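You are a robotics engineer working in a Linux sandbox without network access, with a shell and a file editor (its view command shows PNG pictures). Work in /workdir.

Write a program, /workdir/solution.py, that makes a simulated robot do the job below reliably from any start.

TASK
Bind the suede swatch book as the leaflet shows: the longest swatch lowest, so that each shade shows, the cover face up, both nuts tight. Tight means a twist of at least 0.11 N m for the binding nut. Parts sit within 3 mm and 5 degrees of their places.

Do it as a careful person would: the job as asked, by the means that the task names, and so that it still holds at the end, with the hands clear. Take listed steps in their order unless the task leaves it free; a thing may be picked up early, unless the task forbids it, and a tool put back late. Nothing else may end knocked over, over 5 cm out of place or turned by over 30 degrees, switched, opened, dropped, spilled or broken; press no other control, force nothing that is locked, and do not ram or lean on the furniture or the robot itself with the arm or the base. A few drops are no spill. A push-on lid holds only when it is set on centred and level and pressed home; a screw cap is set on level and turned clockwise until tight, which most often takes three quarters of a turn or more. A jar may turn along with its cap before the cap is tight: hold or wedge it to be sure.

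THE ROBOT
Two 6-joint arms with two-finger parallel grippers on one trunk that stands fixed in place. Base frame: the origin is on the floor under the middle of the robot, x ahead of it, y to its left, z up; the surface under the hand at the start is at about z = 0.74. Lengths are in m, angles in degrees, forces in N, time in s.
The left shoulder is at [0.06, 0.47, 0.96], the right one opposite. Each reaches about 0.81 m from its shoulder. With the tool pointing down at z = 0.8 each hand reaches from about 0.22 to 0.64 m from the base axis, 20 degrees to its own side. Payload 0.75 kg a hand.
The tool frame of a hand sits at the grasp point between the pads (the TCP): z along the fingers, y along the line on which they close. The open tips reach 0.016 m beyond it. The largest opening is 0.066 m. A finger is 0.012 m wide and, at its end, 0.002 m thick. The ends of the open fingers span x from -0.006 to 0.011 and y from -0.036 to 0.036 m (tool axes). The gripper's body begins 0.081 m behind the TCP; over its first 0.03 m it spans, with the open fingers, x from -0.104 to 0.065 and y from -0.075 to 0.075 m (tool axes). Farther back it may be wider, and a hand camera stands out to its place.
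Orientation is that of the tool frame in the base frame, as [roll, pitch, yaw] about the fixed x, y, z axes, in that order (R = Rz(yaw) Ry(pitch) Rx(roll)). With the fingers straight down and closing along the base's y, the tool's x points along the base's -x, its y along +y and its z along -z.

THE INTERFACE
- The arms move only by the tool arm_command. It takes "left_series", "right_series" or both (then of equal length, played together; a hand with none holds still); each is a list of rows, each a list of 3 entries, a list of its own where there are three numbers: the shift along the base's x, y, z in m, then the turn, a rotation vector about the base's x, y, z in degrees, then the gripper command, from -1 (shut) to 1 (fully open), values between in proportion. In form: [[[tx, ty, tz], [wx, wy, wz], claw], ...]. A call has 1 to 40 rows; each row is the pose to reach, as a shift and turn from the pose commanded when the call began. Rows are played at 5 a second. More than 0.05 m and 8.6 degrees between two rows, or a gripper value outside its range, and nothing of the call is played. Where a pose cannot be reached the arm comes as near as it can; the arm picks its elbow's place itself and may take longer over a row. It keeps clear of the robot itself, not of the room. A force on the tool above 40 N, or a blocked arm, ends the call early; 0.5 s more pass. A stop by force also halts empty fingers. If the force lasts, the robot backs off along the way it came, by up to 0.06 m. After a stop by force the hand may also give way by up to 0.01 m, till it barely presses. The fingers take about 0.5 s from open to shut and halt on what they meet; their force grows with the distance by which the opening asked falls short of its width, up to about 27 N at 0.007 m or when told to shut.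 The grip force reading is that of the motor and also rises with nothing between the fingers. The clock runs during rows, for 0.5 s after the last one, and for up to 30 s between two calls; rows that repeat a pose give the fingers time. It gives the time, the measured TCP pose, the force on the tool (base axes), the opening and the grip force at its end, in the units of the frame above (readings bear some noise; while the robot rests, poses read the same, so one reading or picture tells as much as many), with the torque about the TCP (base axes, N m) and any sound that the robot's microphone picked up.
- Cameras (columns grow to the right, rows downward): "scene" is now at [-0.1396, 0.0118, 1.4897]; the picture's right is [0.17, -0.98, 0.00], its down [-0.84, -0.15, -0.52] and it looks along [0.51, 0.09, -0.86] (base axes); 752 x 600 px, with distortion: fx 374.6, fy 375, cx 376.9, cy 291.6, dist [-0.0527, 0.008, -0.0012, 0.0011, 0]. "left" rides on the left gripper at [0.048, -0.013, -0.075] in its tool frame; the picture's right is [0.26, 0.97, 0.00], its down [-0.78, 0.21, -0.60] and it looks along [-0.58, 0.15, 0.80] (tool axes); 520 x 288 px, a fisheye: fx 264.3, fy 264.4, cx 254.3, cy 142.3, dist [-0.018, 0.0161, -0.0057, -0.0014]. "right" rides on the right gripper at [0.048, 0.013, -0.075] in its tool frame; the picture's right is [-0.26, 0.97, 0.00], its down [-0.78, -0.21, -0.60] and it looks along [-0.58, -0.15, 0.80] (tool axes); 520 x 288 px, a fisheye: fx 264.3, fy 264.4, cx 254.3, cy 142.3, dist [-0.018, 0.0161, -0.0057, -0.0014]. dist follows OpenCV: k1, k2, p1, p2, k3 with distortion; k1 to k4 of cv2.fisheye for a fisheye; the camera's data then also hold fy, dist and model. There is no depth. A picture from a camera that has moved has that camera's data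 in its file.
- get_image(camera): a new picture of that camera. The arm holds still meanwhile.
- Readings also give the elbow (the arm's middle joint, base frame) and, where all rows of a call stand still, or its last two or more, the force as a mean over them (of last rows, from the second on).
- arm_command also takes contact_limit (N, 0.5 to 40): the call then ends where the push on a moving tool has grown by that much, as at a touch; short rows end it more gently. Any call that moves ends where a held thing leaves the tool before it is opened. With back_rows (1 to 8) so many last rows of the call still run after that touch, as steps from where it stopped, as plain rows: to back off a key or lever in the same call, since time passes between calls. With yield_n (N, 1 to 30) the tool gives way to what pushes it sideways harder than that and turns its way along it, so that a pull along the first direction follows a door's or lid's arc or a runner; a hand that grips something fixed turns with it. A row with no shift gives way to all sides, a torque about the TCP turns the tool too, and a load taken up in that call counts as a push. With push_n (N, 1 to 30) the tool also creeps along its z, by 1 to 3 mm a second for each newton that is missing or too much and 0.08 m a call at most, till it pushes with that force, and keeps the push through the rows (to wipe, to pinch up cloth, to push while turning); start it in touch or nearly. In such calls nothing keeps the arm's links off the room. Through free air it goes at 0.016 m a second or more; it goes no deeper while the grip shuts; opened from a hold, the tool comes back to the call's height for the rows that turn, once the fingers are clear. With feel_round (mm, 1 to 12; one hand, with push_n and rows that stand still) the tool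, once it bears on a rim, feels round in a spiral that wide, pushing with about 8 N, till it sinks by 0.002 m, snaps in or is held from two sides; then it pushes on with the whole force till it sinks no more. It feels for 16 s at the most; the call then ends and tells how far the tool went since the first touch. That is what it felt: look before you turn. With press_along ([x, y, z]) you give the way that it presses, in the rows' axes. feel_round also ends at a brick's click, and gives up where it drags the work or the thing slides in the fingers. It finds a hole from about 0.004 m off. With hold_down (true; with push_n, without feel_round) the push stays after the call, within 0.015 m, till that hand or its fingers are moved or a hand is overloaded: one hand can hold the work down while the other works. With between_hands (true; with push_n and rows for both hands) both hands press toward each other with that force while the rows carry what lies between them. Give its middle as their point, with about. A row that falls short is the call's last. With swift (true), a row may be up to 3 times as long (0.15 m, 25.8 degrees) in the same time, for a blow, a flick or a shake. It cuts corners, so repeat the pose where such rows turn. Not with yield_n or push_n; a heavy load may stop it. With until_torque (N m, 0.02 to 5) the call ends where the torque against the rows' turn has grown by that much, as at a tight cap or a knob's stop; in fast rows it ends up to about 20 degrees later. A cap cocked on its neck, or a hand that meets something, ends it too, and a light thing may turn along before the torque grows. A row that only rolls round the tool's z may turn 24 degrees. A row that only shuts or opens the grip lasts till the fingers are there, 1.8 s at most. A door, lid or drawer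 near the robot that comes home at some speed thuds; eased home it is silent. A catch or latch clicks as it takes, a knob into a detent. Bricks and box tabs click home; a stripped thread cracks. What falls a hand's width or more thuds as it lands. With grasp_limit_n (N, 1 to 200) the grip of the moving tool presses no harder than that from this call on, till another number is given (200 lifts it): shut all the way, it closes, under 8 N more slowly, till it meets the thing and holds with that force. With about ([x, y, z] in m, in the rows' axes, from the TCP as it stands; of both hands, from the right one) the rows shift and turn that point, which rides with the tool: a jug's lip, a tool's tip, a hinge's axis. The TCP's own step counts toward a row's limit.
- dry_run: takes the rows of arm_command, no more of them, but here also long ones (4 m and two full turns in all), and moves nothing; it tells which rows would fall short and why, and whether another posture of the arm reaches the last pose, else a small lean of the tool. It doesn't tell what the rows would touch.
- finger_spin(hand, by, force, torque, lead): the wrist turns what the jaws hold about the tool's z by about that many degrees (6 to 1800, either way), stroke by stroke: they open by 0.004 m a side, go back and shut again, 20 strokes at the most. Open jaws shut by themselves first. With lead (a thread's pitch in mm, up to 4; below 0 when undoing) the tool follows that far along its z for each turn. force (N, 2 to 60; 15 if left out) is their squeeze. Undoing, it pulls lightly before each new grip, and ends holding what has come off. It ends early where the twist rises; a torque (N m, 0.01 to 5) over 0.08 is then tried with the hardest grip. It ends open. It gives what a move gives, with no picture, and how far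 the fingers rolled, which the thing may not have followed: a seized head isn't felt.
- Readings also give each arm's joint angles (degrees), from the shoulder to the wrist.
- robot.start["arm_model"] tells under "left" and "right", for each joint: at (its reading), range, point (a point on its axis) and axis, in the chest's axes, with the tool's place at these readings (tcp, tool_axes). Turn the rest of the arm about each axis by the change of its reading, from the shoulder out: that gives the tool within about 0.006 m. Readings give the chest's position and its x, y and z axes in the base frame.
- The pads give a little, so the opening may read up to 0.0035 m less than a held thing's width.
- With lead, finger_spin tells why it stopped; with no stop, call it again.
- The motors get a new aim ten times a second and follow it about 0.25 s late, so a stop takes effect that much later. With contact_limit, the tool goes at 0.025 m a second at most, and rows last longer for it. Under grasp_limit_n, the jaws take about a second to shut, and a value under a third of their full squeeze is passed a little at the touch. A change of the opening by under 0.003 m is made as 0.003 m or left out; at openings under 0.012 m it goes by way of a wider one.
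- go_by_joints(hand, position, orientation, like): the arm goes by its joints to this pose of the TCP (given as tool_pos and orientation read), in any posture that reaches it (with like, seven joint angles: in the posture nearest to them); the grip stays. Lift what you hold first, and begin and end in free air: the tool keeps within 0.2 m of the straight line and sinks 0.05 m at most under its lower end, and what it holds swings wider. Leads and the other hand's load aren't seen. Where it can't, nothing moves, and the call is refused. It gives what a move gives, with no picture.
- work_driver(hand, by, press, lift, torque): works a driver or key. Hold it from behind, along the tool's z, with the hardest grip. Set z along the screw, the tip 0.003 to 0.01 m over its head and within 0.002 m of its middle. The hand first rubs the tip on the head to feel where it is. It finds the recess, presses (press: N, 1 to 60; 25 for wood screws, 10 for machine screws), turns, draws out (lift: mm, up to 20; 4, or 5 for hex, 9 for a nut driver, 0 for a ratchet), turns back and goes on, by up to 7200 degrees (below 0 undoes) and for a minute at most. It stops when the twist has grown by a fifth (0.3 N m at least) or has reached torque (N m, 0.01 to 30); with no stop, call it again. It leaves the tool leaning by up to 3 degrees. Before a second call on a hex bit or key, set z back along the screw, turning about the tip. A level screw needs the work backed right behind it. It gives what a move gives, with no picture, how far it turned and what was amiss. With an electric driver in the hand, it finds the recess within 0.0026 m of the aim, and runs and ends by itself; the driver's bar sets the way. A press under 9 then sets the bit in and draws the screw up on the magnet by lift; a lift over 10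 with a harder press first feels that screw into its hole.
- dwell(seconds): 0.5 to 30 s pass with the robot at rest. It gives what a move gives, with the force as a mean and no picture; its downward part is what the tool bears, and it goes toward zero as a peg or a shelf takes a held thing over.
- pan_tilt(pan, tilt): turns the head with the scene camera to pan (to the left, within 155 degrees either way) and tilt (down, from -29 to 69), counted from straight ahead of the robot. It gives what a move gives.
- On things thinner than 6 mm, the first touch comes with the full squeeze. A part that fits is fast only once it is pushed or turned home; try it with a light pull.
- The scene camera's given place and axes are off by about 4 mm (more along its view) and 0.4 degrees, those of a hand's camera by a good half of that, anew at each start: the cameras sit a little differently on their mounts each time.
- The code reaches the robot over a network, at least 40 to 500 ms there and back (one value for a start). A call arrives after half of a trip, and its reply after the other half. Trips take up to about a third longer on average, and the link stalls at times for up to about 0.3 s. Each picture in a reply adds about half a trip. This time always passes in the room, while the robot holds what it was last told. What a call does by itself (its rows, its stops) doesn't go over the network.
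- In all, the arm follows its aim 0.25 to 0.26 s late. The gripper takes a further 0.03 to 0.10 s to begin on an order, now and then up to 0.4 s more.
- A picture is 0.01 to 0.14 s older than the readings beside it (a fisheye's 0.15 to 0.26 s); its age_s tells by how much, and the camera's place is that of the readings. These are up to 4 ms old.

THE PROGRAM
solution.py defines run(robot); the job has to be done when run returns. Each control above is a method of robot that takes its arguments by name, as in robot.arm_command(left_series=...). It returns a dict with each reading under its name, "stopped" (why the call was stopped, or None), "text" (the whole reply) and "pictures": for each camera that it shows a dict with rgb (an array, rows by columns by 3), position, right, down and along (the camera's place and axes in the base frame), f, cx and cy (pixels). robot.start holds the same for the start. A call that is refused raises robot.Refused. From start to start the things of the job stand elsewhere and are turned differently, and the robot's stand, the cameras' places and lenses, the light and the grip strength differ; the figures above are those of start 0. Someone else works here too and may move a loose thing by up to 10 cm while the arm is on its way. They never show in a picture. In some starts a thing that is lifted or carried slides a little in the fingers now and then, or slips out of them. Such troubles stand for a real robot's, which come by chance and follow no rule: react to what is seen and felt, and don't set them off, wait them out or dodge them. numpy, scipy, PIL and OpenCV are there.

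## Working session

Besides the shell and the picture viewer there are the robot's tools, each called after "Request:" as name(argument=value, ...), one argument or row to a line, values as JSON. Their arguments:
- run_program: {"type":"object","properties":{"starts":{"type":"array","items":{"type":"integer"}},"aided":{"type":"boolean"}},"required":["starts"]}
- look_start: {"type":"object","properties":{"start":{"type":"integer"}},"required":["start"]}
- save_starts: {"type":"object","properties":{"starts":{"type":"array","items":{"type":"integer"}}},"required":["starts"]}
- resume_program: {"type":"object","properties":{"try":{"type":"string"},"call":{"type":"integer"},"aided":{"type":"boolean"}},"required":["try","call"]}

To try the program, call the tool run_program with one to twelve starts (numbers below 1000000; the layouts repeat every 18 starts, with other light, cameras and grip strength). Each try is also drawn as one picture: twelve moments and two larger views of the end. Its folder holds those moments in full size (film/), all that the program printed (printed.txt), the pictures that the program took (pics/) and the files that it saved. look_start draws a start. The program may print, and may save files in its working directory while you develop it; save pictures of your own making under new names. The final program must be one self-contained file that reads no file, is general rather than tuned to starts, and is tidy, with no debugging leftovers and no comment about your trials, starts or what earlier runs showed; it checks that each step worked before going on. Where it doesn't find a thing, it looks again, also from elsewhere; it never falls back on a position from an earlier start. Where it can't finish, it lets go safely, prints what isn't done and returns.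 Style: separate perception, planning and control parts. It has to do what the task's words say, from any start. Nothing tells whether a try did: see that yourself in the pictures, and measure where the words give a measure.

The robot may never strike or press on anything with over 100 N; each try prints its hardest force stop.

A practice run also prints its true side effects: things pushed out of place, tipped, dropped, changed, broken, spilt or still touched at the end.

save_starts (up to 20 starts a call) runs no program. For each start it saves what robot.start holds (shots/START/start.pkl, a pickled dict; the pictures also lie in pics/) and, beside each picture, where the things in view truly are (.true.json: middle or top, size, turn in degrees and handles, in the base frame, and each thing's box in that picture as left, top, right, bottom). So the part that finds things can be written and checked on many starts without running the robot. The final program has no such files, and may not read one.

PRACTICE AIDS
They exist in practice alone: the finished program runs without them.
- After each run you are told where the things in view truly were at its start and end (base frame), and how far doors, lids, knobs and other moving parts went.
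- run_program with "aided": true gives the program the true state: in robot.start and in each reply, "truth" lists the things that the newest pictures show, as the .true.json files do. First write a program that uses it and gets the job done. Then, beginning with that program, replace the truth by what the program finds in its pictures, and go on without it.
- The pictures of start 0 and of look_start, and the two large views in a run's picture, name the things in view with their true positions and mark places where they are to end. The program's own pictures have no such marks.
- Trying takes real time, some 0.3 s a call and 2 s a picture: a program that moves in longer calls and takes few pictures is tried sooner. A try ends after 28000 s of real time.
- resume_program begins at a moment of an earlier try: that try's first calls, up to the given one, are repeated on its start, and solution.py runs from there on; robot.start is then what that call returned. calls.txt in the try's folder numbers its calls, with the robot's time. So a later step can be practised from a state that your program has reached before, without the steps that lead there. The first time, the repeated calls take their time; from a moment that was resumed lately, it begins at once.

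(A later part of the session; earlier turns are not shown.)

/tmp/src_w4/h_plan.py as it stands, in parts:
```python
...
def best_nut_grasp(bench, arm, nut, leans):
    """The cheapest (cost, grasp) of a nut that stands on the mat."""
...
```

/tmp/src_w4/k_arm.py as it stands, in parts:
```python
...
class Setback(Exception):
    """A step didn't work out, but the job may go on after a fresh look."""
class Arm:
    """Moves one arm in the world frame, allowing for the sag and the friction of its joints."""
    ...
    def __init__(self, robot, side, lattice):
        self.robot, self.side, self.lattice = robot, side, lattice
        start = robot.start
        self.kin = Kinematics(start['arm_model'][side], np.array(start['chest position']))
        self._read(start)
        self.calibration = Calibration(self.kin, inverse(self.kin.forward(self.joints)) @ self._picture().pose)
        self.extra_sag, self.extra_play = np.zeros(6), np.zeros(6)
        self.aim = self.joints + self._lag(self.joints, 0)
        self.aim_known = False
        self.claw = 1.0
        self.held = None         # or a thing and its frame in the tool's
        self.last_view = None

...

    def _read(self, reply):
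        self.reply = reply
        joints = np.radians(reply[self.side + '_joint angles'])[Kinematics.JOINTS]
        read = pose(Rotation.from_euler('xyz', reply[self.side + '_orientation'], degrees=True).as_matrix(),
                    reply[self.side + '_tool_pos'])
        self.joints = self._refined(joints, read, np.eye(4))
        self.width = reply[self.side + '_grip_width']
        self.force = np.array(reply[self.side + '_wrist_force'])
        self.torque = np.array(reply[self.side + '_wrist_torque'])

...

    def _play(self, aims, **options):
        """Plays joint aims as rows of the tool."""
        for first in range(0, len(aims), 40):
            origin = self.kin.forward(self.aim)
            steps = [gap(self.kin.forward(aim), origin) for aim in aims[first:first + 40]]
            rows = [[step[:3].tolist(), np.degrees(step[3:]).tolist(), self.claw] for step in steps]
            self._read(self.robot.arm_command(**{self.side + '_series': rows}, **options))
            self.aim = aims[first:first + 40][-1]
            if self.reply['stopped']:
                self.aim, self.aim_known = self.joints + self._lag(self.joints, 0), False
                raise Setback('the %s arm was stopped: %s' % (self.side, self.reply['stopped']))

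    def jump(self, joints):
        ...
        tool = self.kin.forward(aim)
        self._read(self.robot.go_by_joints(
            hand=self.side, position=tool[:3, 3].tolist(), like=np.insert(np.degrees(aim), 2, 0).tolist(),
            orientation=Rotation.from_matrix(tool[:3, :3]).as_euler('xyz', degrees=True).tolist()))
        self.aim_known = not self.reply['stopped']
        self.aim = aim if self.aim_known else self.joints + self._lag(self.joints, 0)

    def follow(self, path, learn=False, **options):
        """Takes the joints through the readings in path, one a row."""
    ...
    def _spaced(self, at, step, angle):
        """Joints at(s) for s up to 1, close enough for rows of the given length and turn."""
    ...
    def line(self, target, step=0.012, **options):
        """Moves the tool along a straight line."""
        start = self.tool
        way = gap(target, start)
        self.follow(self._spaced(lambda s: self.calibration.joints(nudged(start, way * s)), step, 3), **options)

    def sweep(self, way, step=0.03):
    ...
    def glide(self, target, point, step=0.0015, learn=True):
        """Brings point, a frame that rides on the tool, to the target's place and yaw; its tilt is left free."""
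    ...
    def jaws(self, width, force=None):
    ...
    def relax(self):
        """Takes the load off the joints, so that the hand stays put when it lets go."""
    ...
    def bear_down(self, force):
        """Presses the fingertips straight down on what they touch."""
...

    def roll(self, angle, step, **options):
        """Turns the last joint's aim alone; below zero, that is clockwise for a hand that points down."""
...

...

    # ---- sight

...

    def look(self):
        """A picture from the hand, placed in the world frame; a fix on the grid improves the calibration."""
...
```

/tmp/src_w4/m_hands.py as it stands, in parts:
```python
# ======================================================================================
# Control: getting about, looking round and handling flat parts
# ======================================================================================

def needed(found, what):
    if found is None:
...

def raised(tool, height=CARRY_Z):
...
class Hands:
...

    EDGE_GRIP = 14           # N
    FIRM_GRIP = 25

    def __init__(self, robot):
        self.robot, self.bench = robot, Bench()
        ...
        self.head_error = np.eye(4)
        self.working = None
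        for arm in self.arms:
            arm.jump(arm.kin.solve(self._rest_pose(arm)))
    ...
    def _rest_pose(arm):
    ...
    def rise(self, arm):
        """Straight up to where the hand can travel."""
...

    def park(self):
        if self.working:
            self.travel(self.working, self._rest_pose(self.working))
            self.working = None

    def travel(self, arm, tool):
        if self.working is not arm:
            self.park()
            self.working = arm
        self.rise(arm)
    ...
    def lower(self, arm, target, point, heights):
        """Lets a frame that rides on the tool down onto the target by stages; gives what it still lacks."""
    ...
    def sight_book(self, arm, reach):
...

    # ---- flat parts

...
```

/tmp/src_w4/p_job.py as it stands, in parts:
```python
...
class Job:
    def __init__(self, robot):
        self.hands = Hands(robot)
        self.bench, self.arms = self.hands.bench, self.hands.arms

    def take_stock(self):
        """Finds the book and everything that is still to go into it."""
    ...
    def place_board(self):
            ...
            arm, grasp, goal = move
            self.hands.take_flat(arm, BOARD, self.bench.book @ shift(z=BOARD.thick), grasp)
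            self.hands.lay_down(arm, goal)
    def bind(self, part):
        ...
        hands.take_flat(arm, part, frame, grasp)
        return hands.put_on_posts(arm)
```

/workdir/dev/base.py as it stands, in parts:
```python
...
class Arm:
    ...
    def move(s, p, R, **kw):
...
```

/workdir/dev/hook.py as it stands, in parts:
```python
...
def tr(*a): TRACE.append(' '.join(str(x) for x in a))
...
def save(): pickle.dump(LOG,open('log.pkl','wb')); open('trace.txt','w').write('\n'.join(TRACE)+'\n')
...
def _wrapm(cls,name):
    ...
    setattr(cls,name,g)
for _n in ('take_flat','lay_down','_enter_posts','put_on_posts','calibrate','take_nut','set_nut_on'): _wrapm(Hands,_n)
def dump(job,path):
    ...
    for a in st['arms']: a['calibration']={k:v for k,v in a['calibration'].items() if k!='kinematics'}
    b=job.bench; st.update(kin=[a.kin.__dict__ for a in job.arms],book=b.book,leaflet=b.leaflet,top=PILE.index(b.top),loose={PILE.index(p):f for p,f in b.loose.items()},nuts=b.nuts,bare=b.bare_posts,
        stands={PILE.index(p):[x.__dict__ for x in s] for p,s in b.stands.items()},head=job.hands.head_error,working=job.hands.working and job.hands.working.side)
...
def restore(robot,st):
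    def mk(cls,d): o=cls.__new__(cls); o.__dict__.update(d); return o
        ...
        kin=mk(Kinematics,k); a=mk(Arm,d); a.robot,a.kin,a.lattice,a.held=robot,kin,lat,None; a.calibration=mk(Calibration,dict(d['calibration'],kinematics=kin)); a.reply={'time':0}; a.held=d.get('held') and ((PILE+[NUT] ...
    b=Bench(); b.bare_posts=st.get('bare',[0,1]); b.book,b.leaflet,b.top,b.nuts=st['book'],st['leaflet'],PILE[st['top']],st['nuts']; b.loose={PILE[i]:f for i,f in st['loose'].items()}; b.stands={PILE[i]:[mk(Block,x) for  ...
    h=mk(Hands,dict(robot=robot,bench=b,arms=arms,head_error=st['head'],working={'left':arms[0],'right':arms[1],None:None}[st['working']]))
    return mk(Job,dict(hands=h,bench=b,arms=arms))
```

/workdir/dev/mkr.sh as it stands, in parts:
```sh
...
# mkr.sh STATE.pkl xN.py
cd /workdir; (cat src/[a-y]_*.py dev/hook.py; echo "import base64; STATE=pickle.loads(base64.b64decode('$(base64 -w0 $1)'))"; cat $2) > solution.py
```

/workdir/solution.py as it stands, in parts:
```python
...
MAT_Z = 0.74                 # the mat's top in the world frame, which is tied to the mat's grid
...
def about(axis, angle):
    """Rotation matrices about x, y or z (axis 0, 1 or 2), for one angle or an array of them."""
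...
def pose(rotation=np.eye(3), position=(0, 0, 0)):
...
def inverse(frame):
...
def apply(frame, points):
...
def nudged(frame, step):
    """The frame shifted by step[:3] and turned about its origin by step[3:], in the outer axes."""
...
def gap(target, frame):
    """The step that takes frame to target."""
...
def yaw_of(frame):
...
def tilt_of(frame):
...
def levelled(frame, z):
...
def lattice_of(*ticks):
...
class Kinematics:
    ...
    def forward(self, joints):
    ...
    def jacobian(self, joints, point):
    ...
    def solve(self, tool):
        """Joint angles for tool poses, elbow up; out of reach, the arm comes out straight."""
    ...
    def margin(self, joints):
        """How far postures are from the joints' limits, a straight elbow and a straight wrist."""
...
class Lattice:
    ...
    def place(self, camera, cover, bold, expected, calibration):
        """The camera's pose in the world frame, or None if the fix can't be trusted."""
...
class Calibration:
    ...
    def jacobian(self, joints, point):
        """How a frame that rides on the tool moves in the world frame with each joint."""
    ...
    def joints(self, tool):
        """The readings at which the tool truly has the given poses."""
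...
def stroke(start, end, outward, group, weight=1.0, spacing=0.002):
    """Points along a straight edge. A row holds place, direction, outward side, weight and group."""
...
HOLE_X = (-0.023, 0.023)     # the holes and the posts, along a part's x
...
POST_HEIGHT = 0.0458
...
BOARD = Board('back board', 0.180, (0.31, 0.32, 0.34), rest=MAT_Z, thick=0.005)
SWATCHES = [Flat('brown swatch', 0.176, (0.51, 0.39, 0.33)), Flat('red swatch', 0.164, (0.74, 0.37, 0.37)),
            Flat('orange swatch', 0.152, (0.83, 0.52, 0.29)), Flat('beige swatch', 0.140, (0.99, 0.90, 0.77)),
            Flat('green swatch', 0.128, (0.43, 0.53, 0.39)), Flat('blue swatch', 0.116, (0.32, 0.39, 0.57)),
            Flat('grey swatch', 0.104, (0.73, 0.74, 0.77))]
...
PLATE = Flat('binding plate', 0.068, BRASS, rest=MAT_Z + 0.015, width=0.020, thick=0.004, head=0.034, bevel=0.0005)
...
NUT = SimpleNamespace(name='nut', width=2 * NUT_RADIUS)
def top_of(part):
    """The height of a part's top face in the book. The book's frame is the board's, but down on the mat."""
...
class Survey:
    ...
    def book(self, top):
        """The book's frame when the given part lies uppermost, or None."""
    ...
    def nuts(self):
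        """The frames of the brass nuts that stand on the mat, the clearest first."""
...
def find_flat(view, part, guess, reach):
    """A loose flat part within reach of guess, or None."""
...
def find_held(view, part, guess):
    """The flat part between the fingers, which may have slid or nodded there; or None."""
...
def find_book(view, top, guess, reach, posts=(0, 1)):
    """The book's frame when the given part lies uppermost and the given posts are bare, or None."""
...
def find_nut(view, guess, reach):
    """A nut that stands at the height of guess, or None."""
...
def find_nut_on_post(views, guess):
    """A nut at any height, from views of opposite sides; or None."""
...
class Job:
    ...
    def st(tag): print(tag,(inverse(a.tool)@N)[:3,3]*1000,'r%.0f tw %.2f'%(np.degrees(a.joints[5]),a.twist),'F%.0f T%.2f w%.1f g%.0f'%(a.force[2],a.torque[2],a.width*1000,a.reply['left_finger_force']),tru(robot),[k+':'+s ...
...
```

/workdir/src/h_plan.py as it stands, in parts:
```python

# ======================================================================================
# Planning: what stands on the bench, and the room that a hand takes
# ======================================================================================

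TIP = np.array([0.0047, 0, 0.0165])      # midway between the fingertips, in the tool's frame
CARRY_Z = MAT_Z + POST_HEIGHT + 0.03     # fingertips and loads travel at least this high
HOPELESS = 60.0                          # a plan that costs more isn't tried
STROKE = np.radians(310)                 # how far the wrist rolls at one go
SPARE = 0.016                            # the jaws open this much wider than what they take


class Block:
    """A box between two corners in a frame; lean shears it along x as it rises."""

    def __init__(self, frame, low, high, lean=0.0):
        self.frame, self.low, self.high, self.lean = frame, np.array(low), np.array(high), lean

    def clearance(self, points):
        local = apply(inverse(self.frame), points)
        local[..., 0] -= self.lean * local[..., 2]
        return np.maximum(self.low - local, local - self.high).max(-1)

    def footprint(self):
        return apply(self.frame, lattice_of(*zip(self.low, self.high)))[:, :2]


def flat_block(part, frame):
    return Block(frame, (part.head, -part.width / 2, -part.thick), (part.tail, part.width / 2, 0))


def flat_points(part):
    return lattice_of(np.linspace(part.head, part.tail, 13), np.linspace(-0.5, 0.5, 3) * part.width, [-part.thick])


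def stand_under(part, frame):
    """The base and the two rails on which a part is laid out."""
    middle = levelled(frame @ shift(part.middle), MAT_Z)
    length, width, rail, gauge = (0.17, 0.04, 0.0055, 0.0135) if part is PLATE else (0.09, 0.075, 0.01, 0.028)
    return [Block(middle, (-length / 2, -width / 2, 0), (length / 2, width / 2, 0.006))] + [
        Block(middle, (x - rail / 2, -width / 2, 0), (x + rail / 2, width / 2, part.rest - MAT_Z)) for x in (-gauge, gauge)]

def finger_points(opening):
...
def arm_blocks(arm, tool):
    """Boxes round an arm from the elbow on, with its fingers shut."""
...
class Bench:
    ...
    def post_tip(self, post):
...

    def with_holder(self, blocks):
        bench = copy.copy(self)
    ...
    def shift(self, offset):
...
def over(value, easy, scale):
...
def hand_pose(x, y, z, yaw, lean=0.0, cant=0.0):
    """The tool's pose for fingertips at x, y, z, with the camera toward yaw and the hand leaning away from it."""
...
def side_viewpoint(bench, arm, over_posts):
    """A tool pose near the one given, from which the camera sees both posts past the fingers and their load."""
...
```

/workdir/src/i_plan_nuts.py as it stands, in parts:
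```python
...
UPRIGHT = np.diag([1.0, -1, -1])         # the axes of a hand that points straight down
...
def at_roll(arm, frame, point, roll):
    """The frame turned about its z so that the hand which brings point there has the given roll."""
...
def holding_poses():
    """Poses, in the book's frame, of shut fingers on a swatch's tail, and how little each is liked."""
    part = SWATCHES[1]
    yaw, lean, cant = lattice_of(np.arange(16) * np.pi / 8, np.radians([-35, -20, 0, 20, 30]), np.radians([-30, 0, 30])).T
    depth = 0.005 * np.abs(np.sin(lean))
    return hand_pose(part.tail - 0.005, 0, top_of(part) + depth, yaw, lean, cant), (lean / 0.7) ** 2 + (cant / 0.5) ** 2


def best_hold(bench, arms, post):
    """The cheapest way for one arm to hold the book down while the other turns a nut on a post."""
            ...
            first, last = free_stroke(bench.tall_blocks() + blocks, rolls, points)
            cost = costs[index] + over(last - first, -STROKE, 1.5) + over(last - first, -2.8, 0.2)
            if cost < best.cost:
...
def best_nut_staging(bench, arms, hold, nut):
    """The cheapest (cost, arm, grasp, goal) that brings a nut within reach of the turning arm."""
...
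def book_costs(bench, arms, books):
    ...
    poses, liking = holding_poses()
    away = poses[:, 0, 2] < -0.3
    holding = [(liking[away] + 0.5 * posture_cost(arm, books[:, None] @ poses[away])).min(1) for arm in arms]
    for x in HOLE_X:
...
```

```bash
cd /workdir && python - <<'EOF'
p='src/i_plan_nuts.py'; s=open(p).read()
s=s.replace("""    part = SWATCHES[1]
    yaw, lean, cant = lattice_of(np.arange(16) * np.pi / 8, np.radians([-35, -20, 0, 20, 30]), np.radians([-30, 0, 30])).T
    depth = 0.005 * np.abs(np.sin(lean))
    return hand_pose(part.tail - 0.005, 0, top_of(part) + depth, yaw, lean, cant), (lean / 0.7) ** 2 + (cant / 0.5) ** 2
""","""    yaw, lean, cant = lattice_of(np.arange(16) * np.pi / 8, np.radians([-35, -20, 0, 20, 30]), np.radians([-30, 0, 30])).T
    poses = [hand_pose(part.tail - 0.006, 0, top_of(part) + 0.005 * np.abs(np.sin(lean)), yaw, lean, cant)
             for part in SWATCHES[:2]]
    liking = (lean / 0.7) ** 2 + (cant / 0.5) ** 2
    return np.vstack(poses), np.concatenate([liking + 1, liking])
""")
s=s.replace("over(last - first, -2.8, 0.2)","over(last - first, -2.3, 0.15)")
s=s.replace("    away = poses[:, 0, 2] < -0.3\n","    away = (poses[:, 0, 2] < -0.4) & (poses[:, 2, 3] > top_of(SWATCHES[1]))\n")
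s=s.replace("    away = (poses[:, 0, 2] < -0.4) & (poses[:, 2, 3] > top_of(SWATCHES[1]))\n","    away = poses[:, 0, 2] < -0.45\n")
open(p,'w').write(s)

p='src/k_arm.py'; s=open(p).read()
s=s.replace("""            self._read(self.robot.arm_command(**{self.side + '_series': rows}, **options))
""","""            self._command(self.robot.arm_command, **{self.side + '_series': rows}, **options)
""")
s=s.replace('''    def _play(self, aims, **options):
''','''    def _command(self, call, **arguments):
        try:
            self.read(call(**arguments))
        except self.robot.Refused as refusal:
            raise Setback('a move of the %s arm was refused: %s' % (self.side, refusal))

    def _play(self, aims, **options):
''')
s=s.replace("""        self._read(self.robot.go_by_joints(
            hand=self.side, position=tool[:3, 3].tolist(), like=np.insert(np.degrees(aim), 2, 0).tolist(),
            orientation=Rotation.from_matrix(tool[:3, :3]).as_euler('xyz', degrees=True).tolist()))
""","""        self._command(self.robot.go_by_joints, hand=self.side, position=tool[:3, 3].tolist(),
                      orientation=Rotation.from_matrix(tool[:3, :3]).as_euler('xyz', degrees=True).tolist(),
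                      like=np.insert(np.degrees(aim), 2, 0).tolist())
""")
s=s.replace("self._read(start)","self.read(start)").replace("def _read(","def read(")
s=s.replace("""        self.follow(self._spaced(lambda s: self.calibration.joints(nudged(start, way * s)), step, 3), **options)
""","""        path = self._spaced(lambda s: self.calibration.joints(nudged(start, way * s)), step, 3)
        if np.abs(np.diff([self.joints] + path, axis=0)).max() > 0.5 or self.kin.margin(path[-1]) < -0.1:
            raise Setback('the %s arm cannot go straight there' % self.side)
        self.follow(path, **options)
""")
a=s.index("    def roll(self, angle"); b=s.index("    # ---- sight")
s=s[:a]+'''    def roll(self, angle, point=None):
        """Turns the last joint; below zero, that is clockwise for a hand that points down.

        If point, a frame that rides on the tool, is given, the shoulder and the wrist keep it in its place.
        """
        count = int(np.ceil(abs(angle) / np.radians(18 if point is None else 6)))
        aims, steadying = [self.aim], self.FINE[:3]
        for _ in range(count):
            aim = aims[-1] + [0, 0, 0, 0, 0, angle / count]
            if point is not None:
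                before, after = ((self.kin.forward(joints) @ point)[:3, 3] for joints in (aims[-1], aim))
                aim[steadying] += np.linalg.solve(self.kin.jacobian(aim, after)[:3, steadying], before - after)
            aims.append(aim)
        self._play(aims[1:] + aims[-1:])

    @property
    def twist(self):
        """The clockwise torque of the last joint, with its own friction."""
        return self.torque[2]

'''+s[b:]
open(p,'w').write(s)

p='src/m_hands.py'; s=open(p).read()
a=s.index("    # ---- flat parts"); 
head=s[:a].replace("# Control: getting about, looking round and handling flat parts","# Control: getting about, looking round, and what is done with any part")
head=head.replace("""    EDGE_GRIP = 14           # N
    FIRM_GRIP = 25

""","")
head=head.replace("""def needed(found, what):""","""EDGE_GRIP, FIRM_GRIP, HARDEST_GRIP = 14, 25, 200         # N


def needed(found, what):""")
head=head.replace("""        self.working = None
        for arm""","""        self.working = self.holding = None
        for arm""")
head=head.replace("""    def park(self):
        if self.working:
            self.travel(self.working, self._rest_pose(self.working))
            self.working = None

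    def travel(self, arm, tool):
        if self.working is not arm:
            self.park()
""","""    def _park_working(self):
        if self.working:
            self.travel(self.working, self._rest_pose(self.working))
            self.working = None

    def park(self):
        \"\"\"Takes both arms out of the way, the one that holds the book last.\"\"\"
        self._park_working()
        if self.holding:
            self.working, self.holding, self.bench.holder = self.holding, None, []
            self.working.relax()
            self._park_working()

    def travel(self, arm, tool):
        if self.working is not arm:
            self._park_working()
""")
head+='''    # ---- what a hand holds

    def check_held(self, arm, guess=None):
        """Sees how the thing lies in the fingers by now."""
        part, frame = arm.held
        view, guess = arm.look(), arm.tool @ frame if guess is None else guess
        if abs(arm.width - part.width) > 0.005:
            raise Setback('the %s is not in the hand' % part.name)
        frame = find_nut(view, guess, 0.003) if part is NUT else find_held(view, part, guess)
        arm.held = part, inverse(arm.tool) @ needed(frame, 'the %s is askew in the hand' % part.name)
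        return arm.held[1]

    def let_go(self, arm, part):
        arm.relax()
        arm.jaws(part.width + SPARE)
        arm.held = None

    def lay_down(self, arm, goal):
        """Sets the thing in the hand down in the given frame."""
        part, frame = arm.held
        self.travel(arm, goal @ inverse(frame))
        arm.line(shift(z=0.018) @ goal @ inverse(frame), 0.006)
        frame = self.check_held(arm)
        lowest = apply(goal @ inverse(frame), finger_points(arm.width))[:, 2].min()
        self.lower(arm, shift(z=max(0.0, MAT_Z - lowest)) @ goal, frame, (0.008, 0.003, 0))
        self.let_go(arm, part)
        self.bench.note(part, goal)
        self.rise(arm)
'''
open(p,'w').write(head)

open('src/n_flats.py','w').write('''

# ======================================================================================
# Control: flat parts
# ======================================================================================

class FlatWork:
    def __init__(self, hands):
        self.hands, self.bench = hands, hands.bench

    def take(self, arm, part, frame, grasp):
        tip = shift(*apply(grasp, TIP))
        arm.jaws(part.width + SPARE)
        self.hands.travel(arm, frame @ grasp)
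        frame = needed(find_flat(arm.look(), part, frame, 0.018), 'the %s is not where it was' % part.name)
        for _ in range(3):
            arm.line(shift(z=0.018) @ frame @ grasp, 0.006)
            frame = needed(find_flat(arm.look(), part, frame, 0), 'the %s has moved' % part.name)
            miss = self.hands.lower(arm, frame @ tip, inverse(grasp) @ tip, (0.009, 0.004, 0))
            if np.linalg.norm(miss[:2]) < 0.003 and -0.0015 < miss[2] < 0.002:
                break
        else:
            raise Setback('the fingers do not get down beside the %s' % part.name)
        arm.held = part, inverse(arm.tool) @ frame
        arm.jaws(0, EDGE_GRIP)
        self.bench.loose.pop(part, None)
        self.hands.check_held(arm)
        arm.line(shift(z=0.012) @ arm.tool, 0.003)

    def _enter_posts(self, arm):
        """Lowers the part in the hand onto the posts; says whether they have gone into its holes."""
        part, frame = arm.held
        tips = self.bench.book @ shift(z=POST_HEIGHT + part.thick)
        holes = lattice_of(HOLE_X, [0], [-part.thick])

        def off_tips():
            return apply(arm.tool @ arm.held[1], holes) - apply(tips, holes)
        arm.line(shift(z=0.02) @ tips @ inverse(frame), 0.008)
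        frame = self.hands.check_held(arm)
        for attempt in range(6):
            if attempt or tilt_of(arm.tool @ frame) > np.radians(2):
                arm.line(shift(z=0.02) @ tips @ inverse(frame), 0.005)
            self.hands.lower(arm, tips, frame, (0.011, 0.006, 0.003))
            if np.linalg.norm(off_tips()[:, :2], axis=1).max() < 0.0008 + 0.0001 * attempt:
                break
        arm.glide(shift(z=-0.006) @ tips, frame, learn=False)
        self.hands.check_held(arm)
        return off_tips()[:, 2].max() < -0.0025

    def put_on_posts(self, arm):
        bench, (part, _) = self.bench, arm.held
        for _ in range(4):
            over_posts = bench.book @ shift(z=POST_HEIGHT + part.thick) @ inverse(arm.held[1])
            self.hands.travel(arm, side_viewpoint(bench, arm, over_posts))
            self.hands.sight_book(arm, 0.012)
            if self._enter_posts(arm):
                break
        else:
            raise Setback('the %s does not go onto the posts' % part.name)
        frame = arm.held[1]
        below = -part.thick - apply(inverse(frame), finger_points(arm.width))[:, 2].min()
        arm.glide(bench.book @ shift(z=top_of(part) + max(below, 0) + 0.001), frame, 0.003, learn=False)
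        self.hands.let_go(arm, part)
        arm.line(raised(arm.tool), 0.008)
        bench.book = needed(find_book(arm.look(), part, bench.book, 0.008), 'the %s is not seen in the book' % part.name)
        bench.top = part
''')

open('src/o_nuts.py','w').write('''

# ======================================================================================
# Control: nuts
# ======================================================================================

PITCH = 0.001
NUT_SEAT = top_of(PLATE) + 0.0007        # the height in the book at which a nut begins to clamp
ENOUGH_TWIST = 0.18                      # N m; the 0.11 asked for, and a margin for the noise of the reading
RUNNING_GRIP = pose(UPRIGHT, (0, 0, 0.0195))             # a nut in the tool's frame: on the wrist's axis,
WRENCHING_GRIP = pose(UPRIGHT, (0.0045, 0, 0.0178))      # or deep in the middle of the pads


class NutWork:
    def __init__(self, hands):
        self.hands, self.bench = hands, hands.bench

    def hold_book(self, hold):
        """Presses shut fingers on the swatches' tails, so that the book can't turn along with a nut."""
        arm, tool, tip = hold.holder, self.bench.book @ hold.pose, shift(*TIP)
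        arm.jaws(0, FIRM_GRIP)
        self.hands.travel(arm, tool)
        arm.line(shift(z=0.02) @ tool, 0.006)
        arm.look()
        self.hands.lower(arm, tool @ tip, tip, (0.01, 0.004, 0))
        arm.bear_down(12)
        self.hands.working, self.hands.holding = None, arm
        self.bench.holder = arm_blocks(arm, arm.tool)
        self._check_hold(hold, arm.reply)

    def _check_hold(self, hold, reply):
        hold.holder.read(reply)
        miss = apply(self.bench.book @ hold.pose, TIP) - apply(hold.holder.tool, TIP)
        if np.linalg.norm(miss[:2]) > 0.015 or abs(miss[2]) > 0.006:
            raise Setback('the %s hand does not rest on the book' % hold.holder.side)

    def take(self, arm, nut, grasp):
        arm.jaws(NUT.width + SPARE)
        self.hands.travel(arm, nut @ grasp)
        frame = needed(find_nut(arm.look(), nut, 0.018), 'the nut is not where it was')
        for _ in range(4):
            arm.line(shift(z=0.018) @ frame @ grasp, 0.006)
            frame = needed(find_nut(arm.look(), frame, 0), 'the nut has moved')
            miss = self.hands.lower(arm, frame, inverse(grasp), (0.009, 0.004, 0))
            along, across = np.abs(miss[:3] @ arm.tool[:3, :2])
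            if along < 0.0015 and across < 0.003 and abs(miss[2]) < 0.002:
                break
        else:
            raise Setback('the fingers do not get down beside the nut')
        arm.relax()
        arm.held = NUT, inverse(arm.tool) @ frame
        arm.jaws(0, FIRM_GRIP)
        self.bench.nuts = [other for other in self.bench.nuts if other is not nut]
        self.hands.check_held(arm, frame)
        arm.line(shift(z=0.012) @ arm.tool, 0.003)

    def _enter_post(self, hold, post):
        """Lowers the nut in the hand onto a post; says whether that has gone into its bore."""
        arm = hold.turner
        tip = at_roll(arm, self.bench.post_tip(post), arm.held[1], hold.first)
        for attempt in range(5):
            arm.line(shift(z=0.02) @ tip @ inverse(arm.held[1]), 0.006)
            nut = self.hands.check_held(arm) if attempt == 0 else arm.held[1]
            if np.linalg.norm(self.hands.lower(arm, tip, nut, (0.011, 0.006, 0.002))[:2]) < 0.0008 + 0.0001 * attempt:
                arm.glide(shift(z=-0.003) @ tip, nut, learn=False)
                if (arm.tool @ nut)[2, 3] < tip[2, 3] - 0.0013:
                    return True
        return False

    def start_on_post(self, hold, post):
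        """Sets the nut in the hand on a post and gives it its first stroke."""
        arm, bench = hold.turner, self.bench
        for _ in range(2):
            over_post = at_roll(arm, bench.post_tip(post), arm.held[1], hold.first) @ inverse(arm.held[1])
            self.hands.travel(arm, side_viewpoint(bench, arm, over_post))
            self.hands.sight_book(arm, 0.012)
            if self._enter_post(hold, post):
                break
        else:
            raise Setback('the nut does not go onto the post')
        bench.capped[post] = POST_HEIGHT - 0.0025
        arm.bear_down(7)
        arm.roll(hold.last - arm.aim[5])
        self.hands.let_go(arm, NUT)

    def _wind_back(self, hold, post, nut):
        """Lifts the open hand, rolls it back for a new stroke, and sees on the way how far the nut has got."""
        arm, views = hold.turner, []
        arm.line(shift(z=0.008) @ at_roll(arm, nut, RUNNING_GRIP, arm.joints[5]) @ inverse(RUNNING_GRIP), 0.003)
        for roll in (max(hold.last, hold.first - np.pi), hold.first):
            arm.roll(roll - arm.aim[5])
            views.append(arm.look())
        self._check_hold(hold, arm.reply)
        nut = needed(find_nut_on_post(views, nut), 'the nut is not seen on its post')
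        self.bench.capped[post] = nut[2, 3] - MAT_Z
        return nut

    @staticmethod
    def _grip(arm, nut, point, force):
        goal = nut @ pose(about(2, yaw_of(arm.tool @ point)))
        arm.glide(shift(z=0.003) @ goal, point)
        for _ in range(5):
            arm.glide(goal, point, learn=False)
            if np.abs(gap(goal, arm.tool @ point)[:3]).max() < 0.001:
                break
        arm.relax()
        arm.jaws(0, force)
        if abs(arm.width - NUT.width) > 0.004:
            raise Setback('the fingers have missed the nut')

    def _wrench(self, hold, nut, idle):
        """One stroke with the hardest grip, in short steps. Gives the greatest twist that two steps running had."""
        arm, twists, strained = hold.turner, [0.0, 0.0], 0
        for _ in range(3):
            arm.roll(np.radians(-3))
            idle.append(arm.twist)
        self._grip(arm, nut, WRENCHING_GRIP, HARDEST_GRIP)
        while arm.aim[5] > hold.last and strained < 12 and np.mean(twists[-2:]) < ENOUGH_TWIST:
            arm.roll(np.radians(-5 if strained or twists[-1] > 0.05 else -10), WRENCHING_GRIP)
            twists.append(arm.twist - np.median(idle))
            strained += bool(strained or np.mean(twists[-2:]) > 0.09)
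        return np.convolve(twists, [0.5, 0.5], 'valid').max()

    def tighten(self, hold, post):
        """Runs the nut on a post down, stroke by stroke, until it's tight."""
        arm, idle, twist = hold.turner, [], 0.0
        advance = PITCH * (hold.first - hold.last) / (2 * np.pi)
        nut = shift(*(self.bench.book @ shift(HOLE_X[post], 0, self.bench.capped[post]))[:3, 3])
        for _ in range(int(0.011 / advance)):
            nut = self._wind_back(hold, post, nut)
            left = self.bench.capped[post] - NUT_SEAT
            if twist >= ENOUGH_TWIST and left < 0.0015:
                return
            if left > advance + 0.0005:
                self._grip(arm, nut, RUNNING_GRIP, FIRM_GRIP)
                arm.bear_down(7 if left > 0.004 else 3)
                arm.roll(hold.last - arm.aim[5])
            else:
                twist = self._wrench(hold, nut, idle)
            self.hands.let_go(arm, NUT)
        raise Setback('the nut does not get tight')
''')

p='src/h_plan.py'; s=open(p).read()
s=s.replace('''    def with_holder(self, blocks):''','''    def note(self, part, frame):
        """Takes note of a thing that has been set down."""
        if part is BOARD:
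            self.book = levelled(frame, MAT_Z)
        elif part is NUT:
            self.nuts.append(shift(*frame[:2, 3], MAT_Z))
        else:
            self.loose[part] = frame

    def with_holder(self, blocks):''')
open(p,'w').write(s)

p='src/p_job.py'; s=open(p).read()
s=s.replace("""self.hands.bench, self.hands.arms
""","""self.hands.bench, self.hands.arms
        self.flats, self.nuts = FlatWork(self.hands), NutWork(self.hands)
""")
s=s.replace("self.hands.take_flat","self.flats.take").replace("hands.take_flat","self.flats.take").replace("return hands.put_on_posts(arm)","self.flats.put_on_posts(arm)")
s+='''
    def _nut_for(self, hold):
        """A nut that the turning arm can take while the book is held; one that is out of its reach is fetched."""
        bench = self.bench
        if not bench.nuts:
            raise Setback('there is no nut to be seen')
        costs = [best_nut_grasp(bench.with_holder(hold.blocks), hold.turner, nut)[0] for nut in bench.nuts]
        if min(costs) > 6:
            moves = [(*best_nut_staging(bench, self.arms, hold, nut), nut) for nut in bench.nuts]
            cost, arm, grasp, goal, nut = min(moves, key=lambda move: move[0])
            if cost < min(min(costs), HOPELESS):
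                self.nuts.take(arm, nut, grasp)
                self.hands.lay_down(arm, goal)
                return bench.nuts[-1]
        if min(costs) > HOPELESS:
            raise Setback('the nuts are out of reach')
        return bench.nuts[np.argmin(costs)]

    def fasten(self, post):
        bench, hands = self.bench, self.hands
        hold = best_hold(bench, self.arms, post)
        if hold.cost == np.inf:
            raise Setback('the book is out of reach')
        if post in bench.capped:
            self.nuts.hold_book(hold)
            hold.turner.jaws(NUT.width + SPARE)
            hands.travel(hold.turner, at_roll(hold.turner, bench.post_tip(post), RUNNING_GRIP, hold.first) @ inverse(RUNNING_GRIP))
        else:
            nut = self._nut_for(hold)
            self.nuts.hold_book(hold)
            self.nuts.take(hold.turner, nut, best_nut_grasp(bench, hold.turner, nut)[1])
            self.nuts.start_on_post(hold, post)
        self.nuts.tighten(hold, post)
        hands.park()
'''
open(p,'w').write(s)

p='dev/hook.py'; s=open(p).read()
s=s.replace("for _n in ('take_flat','lay_down','_enter_posts','put_on_posts','calibrate','take_nut','set_nut_on'): _wrapm(Hands,_n)",
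"""for _c,_ns in ((Hands,('lay_down','calibrate')),(FlatWork,('take','_enter_posts','put_on_posts')),(NutWork,('hold_book','take','_enter_post','start_on_post','_wrench','tighten'))):
    for _n in _ns: _wrapm(_c,_n)
_roll=Arm.roll
def roll(self,angle,point=None):
    _roll(self,angle,point); tr('    roll %.0f to %.0f Tz %.2f Fz %.0f w %.1f'%(np.degrees(angle),np.degrees(self.joints[5]),self.twist,self.force[2],self.width*1000),*[v for k,v in self.reply.items() if 'sound' in k])
Arm.roll=roll
_wb=NutWork._wind_back
def _wind_back(self,hold,post,nut):
    r=_wb(self,hold,post,nut); tr('  left %.1f'%((self.bench.capped[post]-NUT_SEAT)*1000),'off post',(r[:2,3]-self.bench.post_tip(post)[:2,3])*1000,'holder',(apply(hold.holder.tool,TIP)-apply(self.bench.book@hold.pose,TIP))*1000); return r
NutWork._wind_back=_wind_back""")
s=s.replace("bare=b.bare_posts,","capped=b.capped,").replace("b.bare_posts=st.get('bare',[0,1]); ","b.capped=st.get('capped',{}); ")
s=s.replace("arms=arms,head_error","holding=None,arms=arms,head_error").replace("return mk(Job,dict(hands=h,bench=b,arms=arms))","return mk(Job,dict(hands=h,bench=b,arms=arms,flats=FlatWork(h),nuts=NutWork(h)))")
open(p,'w').write(s)
EOF
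cat > dev/x12.py <<'EOF'
def run(robot):
    job=restore(robot,STATE)
    try:
        for a in job.arms: a.read(robot.start)
        for post in (0,1): job.fasten(post); print('post',post,'done',job.arms[0].reply['time'])
    except Exception: print(traceback.format_exc()[-700:])
    finally: save()
EOF
dev/mkr.sh runs/021_start3/state.pkl dev/x12.py; python -c "import ast;ast.parse(open('solution.py').read())"; cd dev; python t35.py | grep '|' | cut -c1-150
```

```text
       | l c1.5 151..-148 lean35 nut(348,222) 0.1 0.3s | l c4.4 146..-43 lean41 nut(576,32) inf >l5.4 l29 (450,130) 3.5s
       | r c0.6 147..-152 lean29 nut(301,-67) 0.0 0.2s | r c8.1 149..19 lean29 nut(327,46) 2.4 1.0s
       | l c1.4 150..-149 lean35 nut(438,128) 0.0 0.1s | l c5.8 145..-4 lean41 nut(613,-146) inf >r5.6 l-20 (285,85) 2.5s
       | l c1.1 146..-153 lean29 nut(290,120) 0.0 0.2s | l c5.7 150..0 lean29 nut(396,402) 0.4 0.6s
       | l c1.4 153..-146 lean35 nut(414,121) 0.0 0.3s | l c3.9 149..-40 lean41 nut(407,165) 0.0 0.7s
       | l c1.5 154..-145 lean35 nut(345,205) 0.1 0.4s | l c4.2 149..-40 lean41 nut(478,29) inf >l1.9 l14 (435,115) 2.8s
       | r c0.9 154..-145 lean29 nut(652,275) inf >l5.9 l29 (360,-49) 1.5s | r c8.6 146..26 lean29 nut(479,177) inf >l2.7 l14 (360,-34) 2.3s
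       | l c1.6 153..-146 lean35 nut(309,186) 0.2 0.3s | l c4.4 148..-41 lean41 nut(580,150) inf >l2.0 l14 (510,235) 2.7s
       | l c0.8 151..-148 lean29 nut(479,229) 0.0 0.2s | l c6.3 153..23 lean29 nut(575,146) inf >l2.0 l14 (510,235) 2.7s
       | l c1.4 150..-149 lean35 nut(285,111) 0.3 0.3s | l c4.2 145..-44 lean41 nut(565,98) inf >l3.1 l14 (480,175) 2.9s
       | l c1.4 148..-151 lean35 nut(302,156) 0.1 0.2s | l c3.8 154..-45 lean41 nut(653,-171) inf >r6.3 l29 (375,25) 2.3s
       | l c1.4 150..-149 lean35 nut(372,17) 0.6 0.3s | l c4.1 146..-43 lean41 nut(513,85) inf >l1.5 l14 (465,145) 2.3s
       | l c1.6 153..-146 lean35 nut(416,4) 2.8 0.3s | l c4.4 148..-41 lean41 nut(615,-169) inf >r5.1 l-20 (285,85) 3.2s
       | l c1.5 146..-153 lean29 nut(372,202) 0.0 0.1s | l c4.7 152..-27 lean29 nut(512,222) 0.0 0.3s
       | l c0.8 151..-148 lean29 nut(443,230) 0.0 0.2s | l c6.3 153..23 lean29 nut(470,49) inf >l1.3 l14 (420,100) 2.7s
       | l c1.4 149..-150 lean35 nut(619,421) 0.9 0.2s | l c4.0 145..-44 lean41 nut(612,-188) inf >r4.2 l14 (360,25) 2.8s
       | l c2.0 145..-154 lean29 nut(439,124) 0.0 0.1s | l c3.7 151..-68 lean29 nut(303,275) 0.6 0.3s
       | l c1.8 152..-147 lean35 nut(332,189) 0.1 0.3s | l c4.8 147..-42 lean41 nut(296,63) 1.1 0.8s
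```

Request:
resume_program(
  try="021_start3",
  call=307,
  aided=true,
)

```text
start 3: the program ran to its end; ended at 981 s after 266 calls; force stops 0; side effects: sb back is still touched; picture: runs/036_start3/film.png
truly, at the start (base frame, m): back board middle [0.382, 0.05, 0.763], turned -90.0 degrees; brown swatch middle [0.477, -0.129, 0.758], turned -85.0 degrees; red swatch middle [0.393, 0.288, 0.758], turned -92.0 degrees; orange swatch middle [0.327, -0.143, 0.758], turned -85.0 degrees; beige swatch middle [0.543, 0.284, 0.758], turned -92.0 degrees; green swatch middle [0.318, 0.29, 0.758], turned -92.0 degrees; blue swatch middle [0.552, -0.122, 0.758], turned -85.0 degrees; grey swatch middle [0.468, 0.286, 0.758], turned -92.0 degrees; front cover middle [0.402, -0.136, 0.758], turned -85.0 degrees; binding plate middle [0.52, 0.091, 0.757], turned -103.0 degrees; binding nut middle [0.396, 0.402, 0.746], turned 162.0 degrees; binding nut middle [0.29, 0.12, 0.746], turned -153.0 degrees; swatch rack middle [0.44, -0.133, 0.748], turned -85.0 degrees; swatch rack middle [0.43, 0.287, 0.748], turned -92.0 degrees; plate rest middle [0.52, 0.091, 0.747], turned -103.0 degrees; swatch book leaflet middle [0.672, 0.062, 0.885], turned -91.0 degrees
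truly, at the end (base frame, m): back board middle [0.382, 0.05, 0.763], turned -87.0 degrees; brown swatch middle [0.382, 0.052, 0.748], turned -87.0 degrees; red swatch middle [0.382, 0.058, 0.751], turned -87.0 degrees; orange swatch middle [0.382, 0.064, 0.755], turned -87.0 degrees; beige swatch middle [0.381, 0.071, 0.758], turned -88.0 degrees; green swatch middle [0.381, 0.076, 0.762], turned -87.0 degrees; blue swatch middle [0.381, 0.083, 0.765], turned -87.0 degrees; grey swatch middle [0.38, 0.089, 0.769], turned -87.0 degrees; front cover middle [0.38, 0.094, 0.772], turned -87.0 degrees; binding plate middle [0.379, 0.104, 0.776], turned -88.0 degrees; binding nut middle [0.381, 0.08, 0.789], turned 126.0 degrees; binding nut middle [0.379, 0.126, 0.784], turned -49.0 degrees; swatch rack middle [0.439, -0.133, 0.748], turned -85.0 degrees; plate rest middle [0.52, 0.091, 0.747], turned -103.0 degrees; swatch rack middle [0.43, 0.287, 0.748], turned -92.0 degrees; swatch book leaflet middle [0.672, 0.062, 0.885], turned -91.0 degrees
post 0 done 885.4
 ~^^^^^^^^^^^^^
  File "solution.py", line 1969, in tighten
    nut = self._wind_back(hold, post, nut)
  File "solution.py", line 2129, in _wind_back
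    r=_wb(self,hold,post,nut); tr('  left %.1f'%((self.bench.capped[post]-NUT_SEAT)*1000),'off post',(r[:2,3]-self.bench.post_tip(post)[:2,3])*1000,'holder',(apply(hold.holder.tool,TIP)-apply(self.bench.book@hold.pose,TIP))*1000); return r
  File "solution.py", line 1932, in _wind_back
    self._check_hold(hold, arm.reply)
    ~~~~~~~~~~~~~~~~^^^^^^^^^^^^^^^^^
  File "solution.py", line 1874, in _check_hold
    raise Setback('the %s hand does not rest on the book' % hold.holder.side)
<run_path>.Setback: the right hand does not rest on the book
```

```bash
cd /workdir; grep -v glide runs/036_start3/trace.txt | cut -c1-170
```

```text
hold_book
take left t=558 stretch 0.345
  find_nut v1  [-1.4 -1.1 -0.0 -0.0  0.0 -0.0] 0.85 0.71 nan nan nan nan
  find_nut v2  [-0.2 -0.1  0.0  0.0  0.0  0.0] 0.84 0.83 nan nan nan nan
  find_nut v3  [ 0.4  0.2  0.0 -0.0  0.0 -0.0] 0.90 0.74 nan nan nan nan
start_on_post
  find_book v4 binding plate [ 0.4 -0.5  0.0  0.0  0.0  0.2] 0.78 0.75 0.78 0.95 0.57 0.76
_enter_post
  find_nut v5  [-0.0  0.0  0.1  0.0 -0.0 -0.0] 0.92 0.64 nan nan nan nan
 -> _enter_post True
    roll -300 to -151 Tz 0.09 Fz 5 w 18.0
tighten
    roll 119 to -32 Tz -0.13 Fz -2 w 34.8
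    roll 180 to 148 Tz -0.16 Fz -2 w 34.8
  find_nut_on_post v7  [-1.6  0.6 -0.4  0.0  0.0  0.0] 0.70 0.71 nan nan nan nan
  left 5.2 off post [-1.6  0.6] holder [ 2.0 -3.3 -1.0]
    roll -299 to -151 Tz 0.14 Fz 1 w 18.0
    roll 118 to -32 Tz -0.10 Fz -3 w 35.1
    roll 180 to 148 Tz -0.06 Fz -2 w 35.1
  find_nut_on_post v9  [-1.6  0.2 -1.0  0.0  0.0  0.0] 0.67 0.80 nan nan nan nan
  left 4.2 off post [-3.3  0.8] holder [ 1.7 -3.4 -1.2]
    roll -300 to -151 Tz 0.10 Fz 0 w 18.9
    roll 118 to -32 Tz -0.10 Fz -2 w 35.1
    roll 180 to 148 Tz -0.11 Fz -3 w 35.1
  find_nut_on_post v11  [-1.1  0.2 -0.8  0.0  0.0  0.0] 0.64 0.59 nan nan nan nan
  left 3.5 off post [-4.3  0.9] holder [ 1.6 -3.4 -1.3]
    roll -299 to -151 Tz 0.08 Fz -0 w 17.7
    roll 118 to -32 Tz -0.10 Fz -3 w 34.8
    roll 180 to 148 Tz -0.06 Fz -2 w 34.8
  find_nut_on_post v13  [-0.3  0.2 -0.9  0.0  0.0  0.0] 0.62 0.71 nan nan nan nan
  left 2.6 off post [-4.6  1.1] holder [ 1.7 -3.5 -1.5]
    roll -300 to -151 Tz 0.07 Fz -0 w 18.6
    roll 118 to -32 Tz -0.04 Fz -3 w 34.8
    roll 180 to 148 Tz -0.12 Fz -3 w 34.8
  find_nut_on_post v15  [-0.3  0.1 -0.8  0.0  0.0  0.0] 0.69 0.63 nan nan nan nan
  left 1.8 off post [-4.9  1.2] holder [ 1.6 -3.6 -1.4]
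    roll -300 to -151 Tz 0.06 Fz 0 w 18.9
    roll 118 to -32 Tz -0.10 Fz -3 w 34.8
    roll 180 to 148 Tz -0.11 Fz -3 w 34.8
  find_nut_on_post v17  [-1.8  0.2 -0.8  0.0  0.0  0.0] 0.62 0.66 nan nan nan nan
  left 1.0 off post [-6.6  1.4] holder [ 1.5 -3.7 -1.6]
_wrench
    roll -3 to 146 Tz 0.14 Fz -2 w 34.8
    roll -3 to 143 Tz 0.08 Fz -2 w 34.8
    roll -3 to 139 Tz 0.08 Fz -2 w 34.8
    roll -10 to 131 Tz 0.13 Fz 0 w 18.3
    roll -10 to 121 Tz 0.13 Fz 1 w 18.3
    roll -10 to 111 Tz 0.18 Fz -0 w 18.3
    roll -5 to 106 Tz 0.16 Fz -0 w 18.3
    roll -5 to 101 Tz 0.14 Fz -0 w 18.3
    roll -5 to 95 Tz 0.14 Fz 1 w 18.3
    roll -5 to 91 Tz 0.16 Fz 1 w 18.3
    roll -5 to 86 Tz 0.14 Fz 0 w 18.3
    roll -5 to 81 Tz 0.15 Fz 0 w 18.3
    roll -5 to 76 Tz 0.13 Fz 1 w 18.3
    roll -10 to 65 Tz 0.14 Fz -0 w 18.3
    roll -5 to 61 Tz 0.11 Fz 0 w 18.3
    roll -10 to 51 Tz 0.09 Fz 2 w 18.3
    roll -10 to 40 Tz 0.09 Fz 1 w 18.3
    roll -10 to 31 Tz 0.17 Fz 0 w 18.3
    roll -5 to 26 Tz 0.12 Fz 0 w 18.3
    roll -10 to 15 Tz 0.07 Fz -1 w 18.3
    roll -10 to 6 Tz 0.06 Fz 0 w 18.3
    roll -10 to -4 Tz 0.10 Fz 0 w 18.3
    roll -10 to -15 Tz 0.13 Fz 1 w 18.3
    roll -10 to -25 Tz 0.06 Fz -1 w 18.3
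    roll -10 to -35 Tz 0.09 Fz 0 w 18.3
    roll -10 to -45 Tz 0.07 Fz -0 w 18.3
    roll -10 to -54 Tz 0.11 Fz -0 w 18.3
    roll -10 to -65 Tz 0.10 Fz -0 w 18.3
    roll -10 to -75 Tz 0.11 Fz 1 w 18.3
    roll -10 to -85 Tz 0.07 Fz -0 w 18.3
    roll -10 to -94 Tz 0.17 Fz 1 w 18.3
    roll -5 to -100 Tz 0.04 Fz 0 w 18.3
    roll -10 to -110 Tz 0.10 Fz 0 w 18.0
    roll -10 to -119 Tz 0.13 Fz 0 w 18.0
    roll -10 to -130 Tz 0.05 Fz -1 w 18.0
    roll -10 to -140 Tz 0.15 Fz 0 w 18.0
    roll -5 to -145 Tz 0.12 Fz -0 w 18.0
    roll -10 to -155 Tz 0.16 Fz -0 w 18.0
 -> _wrench 0.09
    roll 122 to -32 Tz -0.14 Fz -2 w 35.1
    roll 180 to 148 Tz -0.12 Fz -2 w 35.1
  find_nut_on_post v19  [ 0.0  0.0 -0.7  0.0  0.0  0.0] 0.57 0.67 nan nan nan nan
  left 0.3 off post [-6.6  1.4] holder [ 1.8 -4.1 -1.9]
_wrench
    roll -3 to 145 Tz 0.05 Fz -1 w 35.1
    roll -3 to 143 Tz 0.15 Fz -3 w 35.1
    roll -3 to 140 Tz 0.08 Fz -1 w 35.1
    roll -10 to 131 Tz 0.10 Fz 0 w 18.6
    roll -10 to 122 Tz 0.15 Fz -1 w 18.6
    roll -5 to 116 Tz 0.10 Fz 0 w 18.6
    roll -10 to 106 Tz 0.15 Fz -0 w 18.6
    roll -5 to 102 Tz 0.18 Fz 0 w 18.6
    roll -5 to 96 Tz 0.20 Fz 0 w 18.6
    roll -5 to 92 Tz 0.18 Fz 0 w 18.6
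    roll -5 to 86 Tz 0.18 Fz 0 w 18.6
    roll -5 to 81 Tz 0.20 Fz 0 w 18.6
    roll -5 to 76 Tz 0.19 Fz 1 w 18.6
    roll -5 to 71 Tz 0.22 Fz 1 w 18.6
    roll -5 to 66 Tz 0.19 Fz 0 w 18.6
    roll -5 to 62 Tz 0.20 Fz 0 w 18.6
    roll -5 to 56 Tz 0.14 Fz 2 w 18.3
    roll -5 to 51 Tz 0.09 Fz 1 w 18.0
    roll -5 to 46 Tz 0.25 Fz 0 w 17.7
    roll -5 to 41 Tz 0.22 Fz 0 w 17.7
 -> _wrench 0.155
    roll -74 to -31 Tz 0.06 Fz -3 w 34.8
    roll 180 to 148 Tz -0.09 Fz -2 w 34.8
  find_nut_on_post v21  [ 4.3  0.1 -0.4  0.0  0.0  0.0] 0.71 0.71 nan nan nan nan
  left -0.2 off post [-2.3  1.6] holder [ 1.9 -4.5 -2.0]
_wrench
    roll -3 to 146 Tz 0.08 Fz -3 w 34.8
    roll -3 to 143 Tz 0.09 Fz -2 w 34.8
    roll -3 to 139 Tz 0.04 Fz -3 w 34.8
    roll -10 to 131 Tz 0.20 Fz -1 w 17.7
    roll -5 to 126 Tz 0.21 Fz -0 w 17.7
    roll -5 to 121 Tz 0.25 Fz -1 w 17.7
    roll -5 to 117 Tz 0.26 Fz 0 w 17.7
    roll -5 to 112 Tz 0.27 Fz 0 w 17.7
 -> _wrench 0.185
    roll -143 to -31 Tz 0.10 Fz -3 w 34.8
    roll 180 to 148 Tz -0.10 Fz -2 w 34.8
  find_nut_on_post v23  [1.3 0.1 0.1 0.0 0.0 0.0] 0.62 0.64 nan nan nan nan
  left -0.1 off post [-1.0  1.6] holder [ 1.9 -4.4 -2.1]
hold_book
take left t=885 stretch 0.342
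  find_nut v25  [-2.0 -4.6  0.0 -0.0  0.0 -0.0] 0.75 0.71 nan nan nan nan
  find_nut v26  [-0.2 -0.0  0.0 -0.0  0.0 -0.0] 0.74 0.78 nan nan nan nan
  find_nut v27  [-0.2  0.1 -0.0 -0.0 -0.0  0.0] 0.82 0.71 nan nan nan nan
start_on_post
  find_book v28 binding plate [-1.4 -1.2  0.0  0.0  0.0  0.4] 0.57 0.65 0.70 0.98 nan 0.49
_enter_post
  find_nut v29  [-0.0  0.1  0.0  0.0  0.0  0.0] 0.79 0.69 nan nan nan nan
 -> _enter_post True
    roll -150 to 3 Tz 0.10 Fz 2 w 18.9
tighten
    roll -1 to 3 Tz 0.12 Fz -4 w 35.1
    roll 150 to 152 Tz -0.11 Fz -2 w 35.1
 ! tighten Setback('the right hand does not rest on the book')
```

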